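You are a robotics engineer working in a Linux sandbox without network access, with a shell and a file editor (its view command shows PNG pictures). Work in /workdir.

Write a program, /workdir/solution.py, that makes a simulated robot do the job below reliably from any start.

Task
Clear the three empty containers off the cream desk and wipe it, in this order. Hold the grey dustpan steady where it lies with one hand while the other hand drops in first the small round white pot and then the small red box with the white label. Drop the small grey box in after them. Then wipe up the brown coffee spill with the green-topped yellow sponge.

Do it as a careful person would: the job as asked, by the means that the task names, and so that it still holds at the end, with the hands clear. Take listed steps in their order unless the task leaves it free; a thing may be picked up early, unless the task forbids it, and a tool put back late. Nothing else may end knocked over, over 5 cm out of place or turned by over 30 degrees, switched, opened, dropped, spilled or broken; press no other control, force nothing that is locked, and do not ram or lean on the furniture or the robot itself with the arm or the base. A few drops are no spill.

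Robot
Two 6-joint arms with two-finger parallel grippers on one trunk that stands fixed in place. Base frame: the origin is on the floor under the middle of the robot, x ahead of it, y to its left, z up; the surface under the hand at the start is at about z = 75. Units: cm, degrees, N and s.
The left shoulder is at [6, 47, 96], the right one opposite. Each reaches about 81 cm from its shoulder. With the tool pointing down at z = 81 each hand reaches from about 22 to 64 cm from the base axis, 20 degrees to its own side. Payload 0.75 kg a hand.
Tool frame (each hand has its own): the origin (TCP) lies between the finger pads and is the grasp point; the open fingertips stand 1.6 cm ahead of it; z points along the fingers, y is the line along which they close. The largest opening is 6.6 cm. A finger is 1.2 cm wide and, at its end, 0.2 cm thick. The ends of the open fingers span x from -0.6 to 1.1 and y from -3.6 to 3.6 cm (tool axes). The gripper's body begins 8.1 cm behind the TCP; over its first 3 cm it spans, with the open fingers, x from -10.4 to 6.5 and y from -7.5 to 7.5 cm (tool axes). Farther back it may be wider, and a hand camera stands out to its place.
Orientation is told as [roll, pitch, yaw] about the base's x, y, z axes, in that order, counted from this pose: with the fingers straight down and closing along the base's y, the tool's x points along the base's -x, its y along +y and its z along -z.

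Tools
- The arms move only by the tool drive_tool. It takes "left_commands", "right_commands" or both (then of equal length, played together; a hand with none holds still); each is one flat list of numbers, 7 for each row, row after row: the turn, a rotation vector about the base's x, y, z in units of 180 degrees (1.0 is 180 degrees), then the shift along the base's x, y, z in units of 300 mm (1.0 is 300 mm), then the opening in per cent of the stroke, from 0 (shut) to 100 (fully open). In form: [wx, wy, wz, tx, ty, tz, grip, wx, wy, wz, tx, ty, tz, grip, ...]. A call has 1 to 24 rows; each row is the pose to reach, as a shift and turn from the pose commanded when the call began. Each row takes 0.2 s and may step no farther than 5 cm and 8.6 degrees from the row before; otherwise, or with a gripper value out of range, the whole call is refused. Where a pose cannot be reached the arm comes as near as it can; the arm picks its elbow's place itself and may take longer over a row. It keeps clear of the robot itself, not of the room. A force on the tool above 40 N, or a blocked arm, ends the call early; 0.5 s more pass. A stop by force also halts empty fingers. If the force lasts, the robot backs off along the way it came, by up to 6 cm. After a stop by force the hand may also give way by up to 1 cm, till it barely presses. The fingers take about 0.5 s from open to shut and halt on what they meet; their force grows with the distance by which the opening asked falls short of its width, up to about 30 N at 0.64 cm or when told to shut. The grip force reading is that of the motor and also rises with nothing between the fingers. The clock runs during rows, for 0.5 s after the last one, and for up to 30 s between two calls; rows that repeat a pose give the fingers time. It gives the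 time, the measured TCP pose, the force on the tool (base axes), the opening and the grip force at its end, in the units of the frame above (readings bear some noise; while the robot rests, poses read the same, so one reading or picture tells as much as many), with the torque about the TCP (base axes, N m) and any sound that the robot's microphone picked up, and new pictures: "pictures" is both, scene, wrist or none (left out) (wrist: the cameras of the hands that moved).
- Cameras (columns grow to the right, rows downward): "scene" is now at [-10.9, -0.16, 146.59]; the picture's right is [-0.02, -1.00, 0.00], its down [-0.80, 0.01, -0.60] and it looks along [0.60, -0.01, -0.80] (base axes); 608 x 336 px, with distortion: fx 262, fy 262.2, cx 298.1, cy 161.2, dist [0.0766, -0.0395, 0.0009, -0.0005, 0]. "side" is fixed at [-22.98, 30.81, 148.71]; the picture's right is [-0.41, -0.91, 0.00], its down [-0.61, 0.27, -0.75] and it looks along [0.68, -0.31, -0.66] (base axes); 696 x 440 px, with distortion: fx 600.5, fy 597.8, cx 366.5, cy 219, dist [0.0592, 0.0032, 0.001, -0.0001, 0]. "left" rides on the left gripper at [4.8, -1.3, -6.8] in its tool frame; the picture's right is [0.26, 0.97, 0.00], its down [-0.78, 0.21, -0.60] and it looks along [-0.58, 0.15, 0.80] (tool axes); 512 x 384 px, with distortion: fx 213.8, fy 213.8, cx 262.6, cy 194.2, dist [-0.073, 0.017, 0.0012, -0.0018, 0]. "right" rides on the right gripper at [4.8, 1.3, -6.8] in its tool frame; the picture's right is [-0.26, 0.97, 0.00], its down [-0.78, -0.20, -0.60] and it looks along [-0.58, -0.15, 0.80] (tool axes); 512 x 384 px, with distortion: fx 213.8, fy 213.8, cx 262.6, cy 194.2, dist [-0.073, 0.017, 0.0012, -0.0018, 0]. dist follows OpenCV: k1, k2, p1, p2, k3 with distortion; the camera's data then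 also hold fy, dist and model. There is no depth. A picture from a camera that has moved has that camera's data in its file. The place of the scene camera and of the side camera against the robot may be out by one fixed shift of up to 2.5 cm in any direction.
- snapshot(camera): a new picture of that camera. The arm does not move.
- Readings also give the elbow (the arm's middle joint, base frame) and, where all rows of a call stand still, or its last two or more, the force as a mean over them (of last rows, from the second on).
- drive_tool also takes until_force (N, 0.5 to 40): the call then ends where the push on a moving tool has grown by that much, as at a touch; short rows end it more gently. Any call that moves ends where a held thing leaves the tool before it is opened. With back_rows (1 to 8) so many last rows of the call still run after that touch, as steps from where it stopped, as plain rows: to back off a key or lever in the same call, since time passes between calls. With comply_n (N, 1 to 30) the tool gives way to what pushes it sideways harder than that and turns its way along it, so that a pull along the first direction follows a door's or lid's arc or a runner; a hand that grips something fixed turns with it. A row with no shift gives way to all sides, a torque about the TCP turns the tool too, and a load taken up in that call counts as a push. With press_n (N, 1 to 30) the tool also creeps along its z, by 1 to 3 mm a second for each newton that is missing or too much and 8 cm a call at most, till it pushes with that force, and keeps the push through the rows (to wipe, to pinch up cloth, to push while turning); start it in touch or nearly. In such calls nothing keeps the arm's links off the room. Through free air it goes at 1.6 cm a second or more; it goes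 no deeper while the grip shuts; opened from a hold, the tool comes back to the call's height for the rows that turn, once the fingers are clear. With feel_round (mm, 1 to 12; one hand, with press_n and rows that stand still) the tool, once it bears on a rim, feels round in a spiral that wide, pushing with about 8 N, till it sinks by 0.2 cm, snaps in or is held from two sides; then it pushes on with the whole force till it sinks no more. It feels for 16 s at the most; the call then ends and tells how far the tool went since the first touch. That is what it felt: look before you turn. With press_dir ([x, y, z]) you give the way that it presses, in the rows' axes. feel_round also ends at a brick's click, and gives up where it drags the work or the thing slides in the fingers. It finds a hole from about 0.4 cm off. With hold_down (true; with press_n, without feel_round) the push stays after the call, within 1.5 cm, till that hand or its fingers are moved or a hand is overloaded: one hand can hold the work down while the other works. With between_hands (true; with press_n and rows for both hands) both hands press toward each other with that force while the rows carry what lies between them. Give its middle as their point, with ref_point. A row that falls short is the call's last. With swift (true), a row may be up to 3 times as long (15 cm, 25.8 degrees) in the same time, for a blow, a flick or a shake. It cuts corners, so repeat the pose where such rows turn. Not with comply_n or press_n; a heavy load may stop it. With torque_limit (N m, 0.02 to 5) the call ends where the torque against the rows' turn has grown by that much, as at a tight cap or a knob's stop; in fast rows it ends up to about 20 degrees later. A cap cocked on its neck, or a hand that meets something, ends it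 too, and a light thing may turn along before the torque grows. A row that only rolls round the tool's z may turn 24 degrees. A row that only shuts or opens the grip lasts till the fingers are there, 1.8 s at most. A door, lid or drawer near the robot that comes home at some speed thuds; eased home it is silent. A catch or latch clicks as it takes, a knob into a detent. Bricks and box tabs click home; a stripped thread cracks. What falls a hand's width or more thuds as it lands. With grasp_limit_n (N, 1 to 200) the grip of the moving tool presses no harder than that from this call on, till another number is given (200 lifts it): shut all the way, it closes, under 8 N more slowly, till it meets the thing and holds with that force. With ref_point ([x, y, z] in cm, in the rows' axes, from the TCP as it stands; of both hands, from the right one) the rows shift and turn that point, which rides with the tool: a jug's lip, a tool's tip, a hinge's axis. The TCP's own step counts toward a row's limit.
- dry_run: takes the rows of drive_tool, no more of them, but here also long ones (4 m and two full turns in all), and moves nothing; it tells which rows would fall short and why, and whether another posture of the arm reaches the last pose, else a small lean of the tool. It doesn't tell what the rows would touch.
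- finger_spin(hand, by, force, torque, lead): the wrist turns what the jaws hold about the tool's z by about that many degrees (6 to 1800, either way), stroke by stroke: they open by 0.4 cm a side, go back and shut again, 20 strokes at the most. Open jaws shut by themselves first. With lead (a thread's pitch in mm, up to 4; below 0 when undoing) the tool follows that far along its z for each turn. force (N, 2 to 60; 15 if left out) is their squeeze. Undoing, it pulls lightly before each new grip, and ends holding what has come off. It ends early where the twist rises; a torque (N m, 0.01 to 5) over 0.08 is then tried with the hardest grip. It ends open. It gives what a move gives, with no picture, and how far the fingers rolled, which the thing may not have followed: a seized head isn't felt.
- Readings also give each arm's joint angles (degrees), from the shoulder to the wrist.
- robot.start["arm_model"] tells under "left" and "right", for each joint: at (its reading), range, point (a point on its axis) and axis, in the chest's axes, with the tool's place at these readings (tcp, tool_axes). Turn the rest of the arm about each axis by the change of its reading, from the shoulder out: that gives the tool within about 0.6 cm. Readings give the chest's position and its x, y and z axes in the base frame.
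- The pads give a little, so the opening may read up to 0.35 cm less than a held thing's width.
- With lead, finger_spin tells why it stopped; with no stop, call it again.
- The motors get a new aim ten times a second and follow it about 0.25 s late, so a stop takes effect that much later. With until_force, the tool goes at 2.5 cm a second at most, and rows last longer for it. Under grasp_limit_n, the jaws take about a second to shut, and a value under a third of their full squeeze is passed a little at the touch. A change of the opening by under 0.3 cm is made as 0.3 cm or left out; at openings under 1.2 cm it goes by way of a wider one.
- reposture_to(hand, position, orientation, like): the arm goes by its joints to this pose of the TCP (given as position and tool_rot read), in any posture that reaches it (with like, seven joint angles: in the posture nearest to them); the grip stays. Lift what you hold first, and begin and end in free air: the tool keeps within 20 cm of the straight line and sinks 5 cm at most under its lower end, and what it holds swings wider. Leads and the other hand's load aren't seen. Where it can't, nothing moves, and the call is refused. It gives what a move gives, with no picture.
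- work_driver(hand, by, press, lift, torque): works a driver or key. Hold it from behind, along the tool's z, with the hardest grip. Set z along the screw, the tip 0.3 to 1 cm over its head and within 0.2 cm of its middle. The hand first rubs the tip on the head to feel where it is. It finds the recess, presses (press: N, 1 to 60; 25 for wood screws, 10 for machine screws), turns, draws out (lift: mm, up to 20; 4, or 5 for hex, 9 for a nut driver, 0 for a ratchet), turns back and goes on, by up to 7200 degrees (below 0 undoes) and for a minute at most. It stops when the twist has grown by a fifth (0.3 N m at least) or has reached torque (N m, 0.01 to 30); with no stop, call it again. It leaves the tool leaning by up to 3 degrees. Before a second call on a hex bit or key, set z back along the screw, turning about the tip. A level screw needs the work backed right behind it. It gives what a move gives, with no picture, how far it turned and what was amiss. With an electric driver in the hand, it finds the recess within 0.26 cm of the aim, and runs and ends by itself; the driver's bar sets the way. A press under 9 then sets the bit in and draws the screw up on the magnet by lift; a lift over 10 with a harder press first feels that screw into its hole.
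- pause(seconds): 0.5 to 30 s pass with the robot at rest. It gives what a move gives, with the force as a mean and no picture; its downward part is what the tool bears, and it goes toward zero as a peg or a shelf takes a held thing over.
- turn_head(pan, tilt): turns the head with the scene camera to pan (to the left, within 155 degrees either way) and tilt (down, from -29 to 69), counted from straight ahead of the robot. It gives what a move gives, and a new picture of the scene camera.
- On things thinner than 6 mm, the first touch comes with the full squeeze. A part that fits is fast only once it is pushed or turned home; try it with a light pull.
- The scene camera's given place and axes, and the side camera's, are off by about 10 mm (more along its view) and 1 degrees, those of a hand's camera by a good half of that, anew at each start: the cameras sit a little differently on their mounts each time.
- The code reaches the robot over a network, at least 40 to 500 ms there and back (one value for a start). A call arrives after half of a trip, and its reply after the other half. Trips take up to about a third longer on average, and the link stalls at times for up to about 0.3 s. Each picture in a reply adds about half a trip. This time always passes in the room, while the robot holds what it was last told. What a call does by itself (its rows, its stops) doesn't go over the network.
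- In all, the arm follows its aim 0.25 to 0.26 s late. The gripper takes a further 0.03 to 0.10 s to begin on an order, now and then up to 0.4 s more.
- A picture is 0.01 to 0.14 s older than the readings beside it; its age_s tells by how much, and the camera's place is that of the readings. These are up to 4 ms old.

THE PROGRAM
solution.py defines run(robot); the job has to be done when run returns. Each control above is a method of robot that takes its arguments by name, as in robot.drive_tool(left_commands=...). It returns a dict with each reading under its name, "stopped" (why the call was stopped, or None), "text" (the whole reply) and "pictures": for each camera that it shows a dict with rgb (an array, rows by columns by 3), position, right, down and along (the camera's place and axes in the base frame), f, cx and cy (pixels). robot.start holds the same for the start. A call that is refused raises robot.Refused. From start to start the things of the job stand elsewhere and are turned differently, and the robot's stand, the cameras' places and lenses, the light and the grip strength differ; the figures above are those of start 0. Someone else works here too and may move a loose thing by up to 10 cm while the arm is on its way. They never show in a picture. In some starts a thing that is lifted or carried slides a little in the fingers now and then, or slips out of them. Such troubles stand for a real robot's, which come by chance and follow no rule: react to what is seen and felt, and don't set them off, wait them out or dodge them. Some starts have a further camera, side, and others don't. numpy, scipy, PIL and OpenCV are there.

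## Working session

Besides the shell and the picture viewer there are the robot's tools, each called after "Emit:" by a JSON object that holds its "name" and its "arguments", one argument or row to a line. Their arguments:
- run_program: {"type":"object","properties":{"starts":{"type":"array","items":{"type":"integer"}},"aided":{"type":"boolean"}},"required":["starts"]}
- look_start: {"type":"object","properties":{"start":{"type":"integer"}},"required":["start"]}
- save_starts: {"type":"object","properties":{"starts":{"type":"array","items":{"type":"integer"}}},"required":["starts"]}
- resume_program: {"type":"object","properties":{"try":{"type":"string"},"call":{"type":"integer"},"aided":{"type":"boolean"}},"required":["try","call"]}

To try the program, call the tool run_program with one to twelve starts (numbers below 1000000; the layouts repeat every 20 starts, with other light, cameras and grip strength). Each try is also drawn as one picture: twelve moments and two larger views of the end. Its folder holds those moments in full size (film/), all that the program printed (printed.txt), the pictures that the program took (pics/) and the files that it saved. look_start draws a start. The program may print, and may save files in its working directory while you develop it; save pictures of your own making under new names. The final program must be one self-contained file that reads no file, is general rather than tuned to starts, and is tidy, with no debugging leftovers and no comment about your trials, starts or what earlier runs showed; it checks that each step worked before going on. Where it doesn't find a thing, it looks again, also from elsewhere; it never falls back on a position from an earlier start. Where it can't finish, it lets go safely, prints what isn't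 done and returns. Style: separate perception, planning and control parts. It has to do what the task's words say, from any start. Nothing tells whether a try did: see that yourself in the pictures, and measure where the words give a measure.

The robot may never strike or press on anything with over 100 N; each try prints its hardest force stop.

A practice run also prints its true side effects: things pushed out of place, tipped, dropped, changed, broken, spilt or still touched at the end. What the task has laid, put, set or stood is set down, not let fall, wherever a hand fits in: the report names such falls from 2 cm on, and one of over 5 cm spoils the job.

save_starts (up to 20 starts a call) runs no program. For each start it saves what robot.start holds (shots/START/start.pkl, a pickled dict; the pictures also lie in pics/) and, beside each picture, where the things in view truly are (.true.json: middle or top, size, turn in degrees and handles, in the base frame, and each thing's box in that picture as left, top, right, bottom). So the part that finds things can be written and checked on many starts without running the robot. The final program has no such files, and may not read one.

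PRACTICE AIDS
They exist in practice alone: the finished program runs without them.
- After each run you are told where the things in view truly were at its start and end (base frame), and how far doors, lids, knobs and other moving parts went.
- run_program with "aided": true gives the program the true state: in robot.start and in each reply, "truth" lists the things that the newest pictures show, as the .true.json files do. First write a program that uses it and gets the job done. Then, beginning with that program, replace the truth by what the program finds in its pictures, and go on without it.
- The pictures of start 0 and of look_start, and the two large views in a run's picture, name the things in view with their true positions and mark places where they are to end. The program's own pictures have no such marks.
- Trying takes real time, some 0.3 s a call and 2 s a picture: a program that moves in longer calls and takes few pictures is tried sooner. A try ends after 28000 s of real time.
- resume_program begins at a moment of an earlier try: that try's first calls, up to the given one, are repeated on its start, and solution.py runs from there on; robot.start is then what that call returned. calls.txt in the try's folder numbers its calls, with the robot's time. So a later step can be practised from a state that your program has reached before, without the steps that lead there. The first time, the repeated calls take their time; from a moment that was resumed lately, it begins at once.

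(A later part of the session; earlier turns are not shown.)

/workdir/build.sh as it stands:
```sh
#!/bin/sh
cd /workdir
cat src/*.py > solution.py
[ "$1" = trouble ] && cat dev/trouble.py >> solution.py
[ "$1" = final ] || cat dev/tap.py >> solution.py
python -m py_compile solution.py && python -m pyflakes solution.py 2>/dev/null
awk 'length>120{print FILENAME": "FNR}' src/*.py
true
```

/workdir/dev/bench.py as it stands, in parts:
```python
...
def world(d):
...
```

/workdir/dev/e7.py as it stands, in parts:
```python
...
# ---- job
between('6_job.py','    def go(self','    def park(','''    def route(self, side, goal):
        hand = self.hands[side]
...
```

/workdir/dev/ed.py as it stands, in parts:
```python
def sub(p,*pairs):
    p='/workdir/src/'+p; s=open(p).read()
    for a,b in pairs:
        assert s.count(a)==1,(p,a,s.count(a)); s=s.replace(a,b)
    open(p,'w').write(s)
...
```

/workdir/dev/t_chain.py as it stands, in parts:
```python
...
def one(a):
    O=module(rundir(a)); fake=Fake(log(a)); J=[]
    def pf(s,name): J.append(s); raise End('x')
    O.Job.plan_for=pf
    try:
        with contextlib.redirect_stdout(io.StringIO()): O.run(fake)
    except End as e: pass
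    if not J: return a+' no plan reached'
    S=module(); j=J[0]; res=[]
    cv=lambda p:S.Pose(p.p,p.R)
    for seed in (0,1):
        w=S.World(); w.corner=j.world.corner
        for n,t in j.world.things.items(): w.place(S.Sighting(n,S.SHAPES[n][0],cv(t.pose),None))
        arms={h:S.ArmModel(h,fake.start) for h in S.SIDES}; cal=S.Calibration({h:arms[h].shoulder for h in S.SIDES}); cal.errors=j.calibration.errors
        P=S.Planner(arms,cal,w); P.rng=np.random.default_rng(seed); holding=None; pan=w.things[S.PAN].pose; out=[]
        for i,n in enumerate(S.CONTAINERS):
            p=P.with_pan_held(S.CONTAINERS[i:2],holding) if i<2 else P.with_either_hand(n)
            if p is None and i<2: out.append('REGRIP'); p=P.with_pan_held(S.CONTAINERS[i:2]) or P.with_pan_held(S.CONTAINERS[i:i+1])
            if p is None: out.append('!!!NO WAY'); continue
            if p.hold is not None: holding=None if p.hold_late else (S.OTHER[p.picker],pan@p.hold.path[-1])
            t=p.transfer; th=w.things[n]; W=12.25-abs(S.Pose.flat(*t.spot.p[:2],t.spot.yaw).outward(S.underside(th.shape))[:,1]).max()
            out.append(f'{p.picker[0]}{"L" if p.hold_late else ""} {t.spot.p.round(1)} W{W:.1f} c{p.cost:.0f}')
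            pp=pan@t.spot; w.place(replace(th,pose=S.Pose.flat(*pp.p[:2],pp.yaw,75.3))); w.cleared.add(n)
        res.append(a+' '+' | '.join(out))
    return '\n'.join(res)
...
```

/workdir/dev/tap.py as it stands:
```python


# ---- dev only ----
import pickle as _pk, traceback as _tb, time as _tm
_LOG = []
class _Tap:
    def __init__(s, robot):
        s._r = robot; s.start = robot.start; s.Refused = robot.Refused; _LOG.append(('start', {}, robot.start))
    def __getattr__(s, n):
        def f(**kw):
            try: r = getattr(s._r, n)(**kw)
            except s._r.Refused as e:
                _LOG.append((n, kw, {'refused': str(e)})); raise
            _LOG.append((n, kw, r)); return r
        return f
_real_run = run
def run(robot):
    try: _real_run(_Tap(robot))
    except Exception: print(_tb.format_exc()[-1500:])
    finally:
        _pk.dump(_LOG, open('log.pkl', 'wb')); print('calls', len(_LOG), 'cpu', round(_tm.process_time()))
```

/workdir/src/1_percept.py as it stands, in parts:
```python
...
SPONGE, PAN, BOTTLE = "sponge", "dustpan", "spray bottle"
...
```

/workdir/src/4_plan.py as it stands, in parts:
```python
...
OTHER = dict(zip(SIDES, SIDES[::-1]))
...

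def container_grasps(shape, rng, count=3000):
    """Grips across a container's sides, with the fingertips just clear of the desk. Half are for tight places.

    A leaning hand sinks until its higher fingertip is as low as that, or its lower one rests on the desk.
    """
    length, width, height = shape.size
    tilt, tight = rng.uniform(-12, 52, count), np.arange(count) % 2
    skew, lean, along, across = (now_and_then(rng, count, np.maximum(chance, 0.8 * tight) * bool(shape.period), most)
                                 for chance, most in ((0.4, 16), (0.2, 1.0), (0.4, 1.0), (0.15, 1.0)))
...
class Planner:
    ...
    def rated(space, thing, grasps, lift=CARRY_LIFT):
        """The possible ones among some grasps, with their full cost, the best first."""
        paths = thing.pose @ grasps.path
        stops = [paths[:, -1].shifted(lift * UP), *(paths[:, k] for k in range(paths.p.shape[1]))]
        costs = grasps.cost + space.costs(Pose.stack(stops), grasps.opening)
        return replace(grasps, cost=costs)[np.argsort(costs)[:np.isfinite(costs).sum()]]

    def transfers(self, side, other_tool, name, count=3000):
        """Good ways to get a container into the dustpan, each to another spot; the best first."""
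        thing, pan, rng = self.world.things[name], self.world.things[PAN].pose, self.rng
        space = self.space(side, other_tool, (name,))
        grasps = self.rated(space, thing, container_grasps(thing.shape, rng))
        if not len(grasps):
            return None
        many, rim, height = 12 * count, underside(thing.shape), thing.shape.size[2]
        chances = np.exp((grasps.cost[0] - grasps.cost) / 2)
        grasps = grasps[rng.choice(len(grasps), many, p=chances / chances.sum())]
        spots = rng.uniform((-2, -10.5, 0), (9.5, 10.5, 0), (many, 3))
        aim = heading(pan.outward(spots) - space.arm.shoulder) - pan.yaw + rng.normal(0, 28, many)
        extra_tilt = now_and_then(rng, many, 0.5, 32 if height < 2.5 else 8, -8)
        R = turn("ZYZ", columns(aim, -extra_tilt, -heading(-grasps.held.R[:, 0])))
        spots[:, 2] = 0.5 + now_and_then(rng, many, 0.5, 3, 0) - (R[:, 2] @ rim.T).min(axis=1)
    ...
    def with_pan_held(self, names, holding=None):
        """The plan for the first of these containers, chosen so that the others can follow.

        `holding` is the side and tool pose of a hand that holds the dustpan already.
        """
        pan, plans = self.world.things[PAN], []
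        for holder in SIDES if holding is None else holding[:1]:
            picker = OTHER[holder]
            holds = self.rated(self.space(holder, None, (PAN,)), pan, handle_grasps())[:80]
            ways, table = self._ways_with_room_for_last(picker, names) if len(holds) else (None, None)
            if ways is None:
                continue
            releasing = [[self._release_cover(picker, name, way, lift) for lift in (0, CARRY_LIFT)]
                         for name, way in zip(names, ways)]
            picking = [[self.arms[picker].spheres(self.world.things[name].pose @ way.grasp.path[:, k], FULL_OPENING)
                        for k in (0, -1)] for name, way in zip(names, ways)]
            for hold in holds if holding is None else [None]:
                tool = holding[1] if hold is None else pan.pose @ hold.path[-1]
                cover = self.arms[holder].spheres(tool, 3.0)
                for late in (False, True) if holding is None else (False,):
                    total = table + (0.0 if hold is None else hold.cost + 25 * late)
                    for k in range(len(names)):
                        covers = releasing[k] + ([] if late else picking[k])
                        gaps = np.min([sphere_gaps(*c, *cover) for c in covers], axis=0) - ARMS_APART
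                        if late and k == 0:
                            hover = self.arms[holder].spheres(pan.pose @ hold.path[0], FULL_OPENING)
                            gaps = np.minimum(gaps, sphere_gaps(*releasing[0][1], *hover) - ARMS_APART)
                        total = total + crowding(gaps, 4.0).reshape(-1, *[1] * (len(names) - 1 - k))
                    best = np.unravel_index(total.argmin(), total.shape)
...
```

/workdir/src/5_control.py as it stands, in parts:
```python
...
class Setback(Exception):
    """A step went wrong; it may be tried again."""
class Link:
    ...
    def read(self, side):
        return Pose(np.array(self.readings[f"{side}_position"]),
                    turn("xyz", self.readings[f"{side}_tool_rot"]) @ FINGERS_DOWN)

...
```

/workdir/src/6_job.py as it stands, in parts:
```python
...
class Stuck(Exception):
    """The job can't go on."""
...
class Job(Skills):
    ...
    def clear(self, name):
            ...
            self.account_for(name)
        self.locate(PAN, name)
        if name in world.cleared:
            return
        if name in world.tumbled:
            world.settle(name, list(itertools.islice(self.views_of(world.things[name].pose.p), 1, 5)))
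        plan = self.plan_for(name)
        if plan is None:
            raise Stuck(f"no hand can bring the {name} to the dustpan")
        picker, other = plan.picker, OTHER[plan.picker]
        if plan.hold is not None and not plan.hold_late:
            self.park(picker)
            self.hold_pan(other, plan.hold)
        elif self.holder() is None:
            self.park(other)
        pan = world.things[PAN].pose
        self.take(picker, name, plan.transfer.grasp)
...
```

```bash
cd /workdir && export OMP_NUM_THREADS=1 OPENBLAS_NUM_THREADS=1 && cp src/4_plan.py /tmp/4_plan.bak && sed -i 's/hold.cost + 25 \* late/hold.cost + 500 * late/' src/4_plan.py && for k in 0 1 2 3; do SEED=$k python dev/t_plan.py 8 6 | cut -c1-130; done; python dev/t_chain.py 32.346 24.108 20.68 19.48 15.28
```

```text
8 hold left [ 63 -26  30   0] x-14 c1.2 total 512 LATE r18
   whi r c0.5+1.5 [64  7 23  0] op6.6 -> [ 46 -25  18   0] [5.2 7.8 0.9] W2.8 18 12 t6 hold left [ 63 -12  27 -28] x-14 c3.6 total
   red r c1.2+1.3 [ 54 -25  23   0] op6.6 -> [38 43 23  0] [ 4.4 -0.6  0.8] W8.9 27 26 t5
   gre r c6.0+3.6 [ 69 -38  32  13] op6.6 -> [ 32 -40  32   0] [ 5.8 -6.7  0.8] W2.8 18 16 t1 | spo left c1.8 [50 28  0  0] 20 n68
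6 hold left [66 55 45  0] x-8 c5.6 total 34  r20
   whi r c1.3+2.1 [ 67 -23  33   0] op6.6 -> [47 29 26  0] [ 4.  -2.2  1. ] W8.3 26 18 t9
   red r c0.4+2.3 [ 59 -39  11   0] op6.6 -> [55 32 11  0] [8.8 5.2 0.8] W3.3 24 16 t2
   gre l c9.2+8.8 [70 45 38 -9] op6.6 -> [69 31 39  0] [2.7 5.1 3.7] W4.2 21 9 t1 | spo left c0.7 [49 44  0  0] 11 n66 10 z3.5
8 hold left [ 65 -25  30   0] x-11 c0.8 total 512 LATE r19
   whi r c0.8+1.4 [64 -5 19  0] op6.6 -> [45 -8 18  0] [5.8 7.6 0.8] W3.1 18 12 t7 hold left [ 63 -12  27 -28] x-14 c3.6 total 20 
   red r c0.4+1.6 [ 54 -25  21   0] op6.6 -> [39 31 21  0] [ 3.8 -0.7  0.8] W8.3 24 24 t6
   gre r c5.7+5.6 [ 68 -29  43   0] op6.6 -> [35 56 35  0] [ 2.1 -6.7  1.1] W3.5 14 22 t1 | spo left c1.8 [50 28  0  0] 20 n68 8 z
6 hold right [ 40 -75  29  14] x-11 c2.5 total 44  r17
   whi l c0.5+7.1 [53 30 25  0] op6.6 -> [67  6 25  0] [1.7 7.6 1.3] W2.9 14 7 t9
   red l c2.1+13.0 [50 79 23  0] op6.6 -> [72  4 45  0] [8.4 6.6 3.9] W2.2 23 18 t2
   gre l c8.8+10.9 [ 70 -37  36  15] op6.6 -> [ 72 -15  42   0] [3.4 2.1 3.3] W7.0 10 10 t2 | spo left c0.7 [49 44  0  0] 14 n66 1
8 hold left [ 63 -26  30   0] x-14 c1.2 total 512 LATE r18
   whi r c0.5+1.6 [64 -1 23  0] op6.6 -> [45 31 23  0] [1.6 5.2 0.8] W5.4 18 9 t6 hold left [ 63 -12  27 -28] x-14 c3.6 total 17  
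   red r c0.5+1.2 [ 54 -25  22   0] op6.6 -> [37 47 22  0] [ 3.2 -2.5  0.8] W7.4 22 21 t4
   gre r c5.3+4.1 [ 68 -38  34   4] op6.6 -> [ 40 -30  33   0] [7.2 3.9 0.9] W5.6 19 13 t1 | spo left c1.8 [50 28  0  0] 20 n68 8 
6 hold left [66 55 45  0] x-8 c5.6 total 37  r20
   whi r c1.4+2.2 [ 67 -23  35   0] op6.6 -> [54 35 30  0] [3.7 7.3 1. ] W3.3 26 17 t9
   red r c0.5+0.6 [ 59 -39  10   0] op6.6 -> [ 45 -26  10   0] [ 4.5 -5.3  0.8] W4.1 23 16 t2
   gre l c8.8+11.1 [ 69 -30  35  10] op6.6 -> [73 -4 47  0] [7.1 2.3 3.7] W6.7 20 9 t1 | spo left c0.7 [49 44  0  0] 12 n66 10 z3.
8 hold left [ 65 -25  30   0] x-11 c0.8 total 513 LATE r19
   whi r c0.6+1.6 [64 -5 21  0] op6.6 -> [46 25 21  0] [4.2 7.2 0.8] W3.4 18 11 t6 hold left [ 63 -12  27 -28] x-14 c3.6 total 18 
   red r c0.7+1.6 [ 54 -25  22   0] op6.6 -> [ 39 -38  18   0] [ 3.4 -0.6  1.2] W8.0 23 24 t4
   gre r c5.3+4.5 [ 69 -32  36   0] op6.6 -> [ 31 -38  32   0] [ 8.7 -6.9  0.9] W2.6 12 17 t1 | spo left c1.8 [50 28  0  0] 20 n68
6 hold left [66 55 45  0] x-8 c5.6 total 37  r20
   whi r c1.9+2.3 [ 67 -33  34   0] op6.6 -> [ 48 -29  27   0] [ 6.9 -4.   1. ] W6.6 26 11 t8
   red r c0.5+1.0 [ 59 -39  10   0] op6.6 -> [53  9 10  0] [6.4 3.3 0.8] W5.0 19 11 t2
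   gre l c9.6+7.6 [ 70 -26  33  10] op6.6 -> [68 18 33  0] [2.  5.9 2. ] W3.4 21 10 t1 | spo left c0.7 [49 44  0  0] 10 n66 10 z3.
32.346 l [4.8 8.5 0.9] W2.1 c65 | l [0.8 5.  4. ] W3.5 c45 | !!!NO WAY
32.346 l [2.3 8.3 1.7] W2.4 c45 | l [8.1 6.8 4.1] W1.8 c38 | l [3.7 2.1 3.9] W7.1 c26
24.108 rL [5.2 7.8 0.9] W2.8 c513 | rL [ 6.6 -6.5  1. ] W2.4 c511 | r [5.8 0.9 0.9] W8.4 c8
24.108 rL [4.5 7.9 1. ] W2.8 c513 | l [ 2.2 -7.6  4.1] W1.5 c40 | r [3.8 0.6 1. ] W8.7 c8
20.68 rL [3.5 8.  0.8] W2.6 c513 | rL [ 3.7 -4.9  0.8] W3.6 c511 | r [6.6 1.9 1.1] W7.2 c8
20.68 rL [4.5 7.9 1. ] W2.8 c513 | rL [ 3.1 -4.9  0.8] W3.7 c511 | r [7.3 0.8 1. ] W8.5 c8
19.48 rL [2.6 0.1 1. ] W10.4 c513 | r [ 7.  -3.5  0.8] W4.9 c69 | r [6.5 5.6 0.9] W3.7 c10
19.48 rL [2.6 6.8 0.8] W3.7 c513 | r [ 6.2 -2.3  0.8] W6.3 c96 | r [ 0.9 -3.2  0.8] W6.8 c12
15.28 rL [1.5 0.8 0.8] W9.8 c513 | r [ 5.  -5.8  0.8] W4.0 c66 | r [6.5 5.6 0.9] W3.7 c9
15.28 rL [4.5 7.9 1. ] W2.8 c513 | l [ 1.7 -5.6  4.2] W3.4 c38 | r [6.6 0.9 0.8] W8.2 c9
```

```bash
cd /workdir && export OMP_NUM_THREADS=1 OPENBLAS_NUM_THREADS=1 && cp /tmp/4_plan.bak src/4_plan.py && python - <<'E'
import sys; sys.path.insert(0,'dev')
from ed import *
sub('4_plan.py',
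('def container_grasps(shape, rng, count=3000):','def container_grasps(shape, rng, count):'),
('''        grasps = self.rated(space, thing, container_grasps(thing.shape, rng))
        if not len(grasps):
''','''        grasps = self.rated(space, thing, container_grasps(thing.shape, rng, count))
        if len(grasps) < 40:
            grasps = self.rated(space, thing, container_grasps(thing.shape, rng, 8 * count))
        if not len(grasps):
'''),
('''        `holding` is the side and tool pose of a hand that holds the dustpan already.
        """
        pan, plans = self.world.things[PAN], []
''','''        `holding` is the side and tool pose of a hand that holds the dustpan already.
        A late hold is a last resort if another container follows, since it may have to be let go for that.
        """
        pan, plans, late_cost = self.world.things[PAN], [], 50 if names[1:] else 12
'''),
('hold.cost + 25 * late','hold.cost + late_cost * late'))
sub('6_job.py',('''raise Stuck(f"no hand can bring the {name} to the dustpan")''','''raise Setback(f"no way is found to bring the {name} to the dustpan")'''))
s=open('dev/t_chain.py').read().replace("for seed in (0,1):","for seed in range(int(os.environ.get('SEEDS',2))):").replace("holding=None if p.hold_late else (S.OTHER[p.picker],pan@p.hold.path[-1])","holding=(S.OTHER[p.picker],pan@p.hold.path[-1])")
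open('dev/t_chain.py','w').write(s)
E
./build.sh final; time SEEDS=3 python dev/t_chain.py 32.346 32.306 32.326 32.334 32.354 24.108 19.48 21.41 21.52 20.55
```

```text
32.346 l [1.5 8.4 1.8] W2.2 c48 | l [8.7 5.3 3.8] W3.3 c39 | l [2.8 1.9 3.5] W7.1 c20
32.346 l [3.6 8.3 1.7] W2.3 c45 | l [7.8 4.  2.7] W4.6 c40 | l [1.7 1.9 3.5] W7.1 c23
32.346 l [8.1 8.  1. ] W2.6 c47 | l [1.4 6.3 1.6] W2.3 c33 | l [1.7 0.6 3.6] W8.7 c24
32.306 l [1.3 8.3 1.7] W2.3 c46 | l [8.  6.8 3.8] W2.0 c32 | l [2.8 1.9 3.5] W7.1 c18
32.306 l [7.8 8.4 0.9] W2.1 c43 | l [4.8 5.5 3.4] W3.4 c35 | l [2.1 0.7 3.2] W8.3 c23
32.306 l [2.1 8.1 1.9] W2.5 c47 | l [6.8 4.6 4.2] W4.2 c34 | l [2.6 0.8 3.9] W8.3 c21
32.326 r [ 4.6 -5.6  0.8] W5.0 c35 | r [7.1 2.  0.8] W7.0 c22 | l [2.7 6.8 3.3] W2.5 c17
32.326 r [4.8 6.8 0.8] W3.8 c39 | r [ 6.  -5.6  0.8] W3.3 c29 | l [5.8 1.4 3.8] W7.7 c24
32.326 r [6.8 3.2 0.9] W7.4 c34 | r [ 7.1 -5.6  0.8] W2.7 c23 | l [2.1 6.6 3.1] W2.7 c19
32.334 l [7.7 9.  1.1] W1.7 c42 | l [1.8 5.4 4. ] W3.3 c35 | l [8.2 4.2 1.8] W5.2 c21
32.334 l [8.5 8.4 1. ] W2.2 c42 | l [1.7 6.6 3.8] W2.1 c34 | l [5.3 0.6 4. ] W8.7 c24
32.334 l [7.5 9.  1. ] W1.6 c41 | l [1.9 6.4 3.5] W1.9 c33 | l [8.1 4.  2.7] W5.6 c23
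32.354 l [1.9 8.  0.8] W2.5 c40 | l [8.7 6.9 1.9] W1.8 c32 | l [1.3 1.3 3.5] W8.1 c21
32.354 l [6.6 8.6 0.9] W2.0 c40 | l [2.1 5.2 3.7] W3.5 c36 | l [9.  4.3 3.7] W4.8 c22
32.354 l [1.8 8.2 1.6] W2.4 c42 | l [4.8 2.9 4.1] W5.4 c32 | l [9.4 7.4 3.2] W2.2 c18
24.108 rL [5.2 7.8 0.9] W2.8 c63 | REGRIP | rL [8.  0.4 0.8] W7.9 c23 | r [ 2.  -3.9  1. ] W6.0 c8
24.108 rL [2.6 6.8 0.8] W3.8 c63 | REGRIP | rL [ 7.7 -0.3  0.8] W8.0 c23 | r [ 2.7 -5.5  0.8] W4.6 c9
24.108 rL [3.9 7.3 0.8] W3.3 c63 | REGRIP | rL [6.8 0.5 0.8] W7.9 c23 | r [ 2.7 -4.7  0.8] W5.4 c9
19.48 rL [5.2 7.8 0.9] W2.8 c63 | REGRIP | rL [7.9 0.2 0.8] W8.1 c22 | r [ 2.2 -4.2  1.4] W5.7 c9
19.48 rL [2.6 6.8 0.8] W3.7 c63 | REGRIP | rL [7.  1.4 0.8] W7.0 c23 | r [ 1.8 -5.4  0.8] W4.6 c9
19.48 rL [6.1 8.1 0.8] W2.4 c63 | REGRIP | rL [ 3.  -5.7  0.8] W2.7 c22 | r [7.2 0.4 0.9] W8.9 c8
21.41 l [8.  8.6 0.8] W2.0 c24 | l [ 8.9 -1.8  1.7] W6.6 c15 | l [3.8 4.8 1.9] W4.5 c8
21.41 l [4.4 7.6 0.8] W2.9 c24 | l [ 9.3 -1.8  1.9] W6.6 c17 | l [2.4 3.2 0.8] W6.0 c10
21.41 l [2.2 5.4 0.8] W5.2 c24 | l [ 7.7 -1.7  1.6] W6.7 c15 | l [8.4 6.6 0.8] W3.0 c8
21.52 l [ 6.5 -8.3  0.8] W2.3 c21 | l [7.3 4.1 1.8] W4.2 c17 | l [ 4.5 -3.6  0.8] W5.6 c11
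21.52 l [ 1.5 -5.3  1.3] W5.3 c21 | l [ 7.3 -5.7  1.4] W2.7 c14 | l [7.4 3.4 0.8] W6.0 c11
21.52 l [ 2.8 -7.4  0.8] W3.1 c20 | l [ 8.7 -6.3  0.8] W2.2 c15 | l [6.3 2.2 0.8] W7.1 c11
20.55 l [ 7.8 -5.3  0.8] W5.3 c15 | l [7.5 4.8 0.8] W4.1 c11 | l [ 3.4 -2.4  0.8] W6.8 c9
20.55 l [ 2.  -3.6  1. ] W7.0 c15 | l [ 8.6 -5.9  0.8] W2.4 c11 | l [7.7 4.1 0.8] W4.9 c8
20.55 l [ 1.3 -3.7  0.8] W6.9 c15 | l [ 7.7 -6.3  0.8] W2.9 c10 | l [7.  3.2 0.8] W6.0 c7
real	4m19.169s
user	7m53.226s
sys	0m5.290s
```

```bash
cd /workdir && ./build.sh final && tail -3 solution.py && grep -c -i -E "dev only|truth|pickle" solution.py; cp solution.py /tmp/final_v4.py
```

```text
def run(robot):
    Job(robot).run()
0
```

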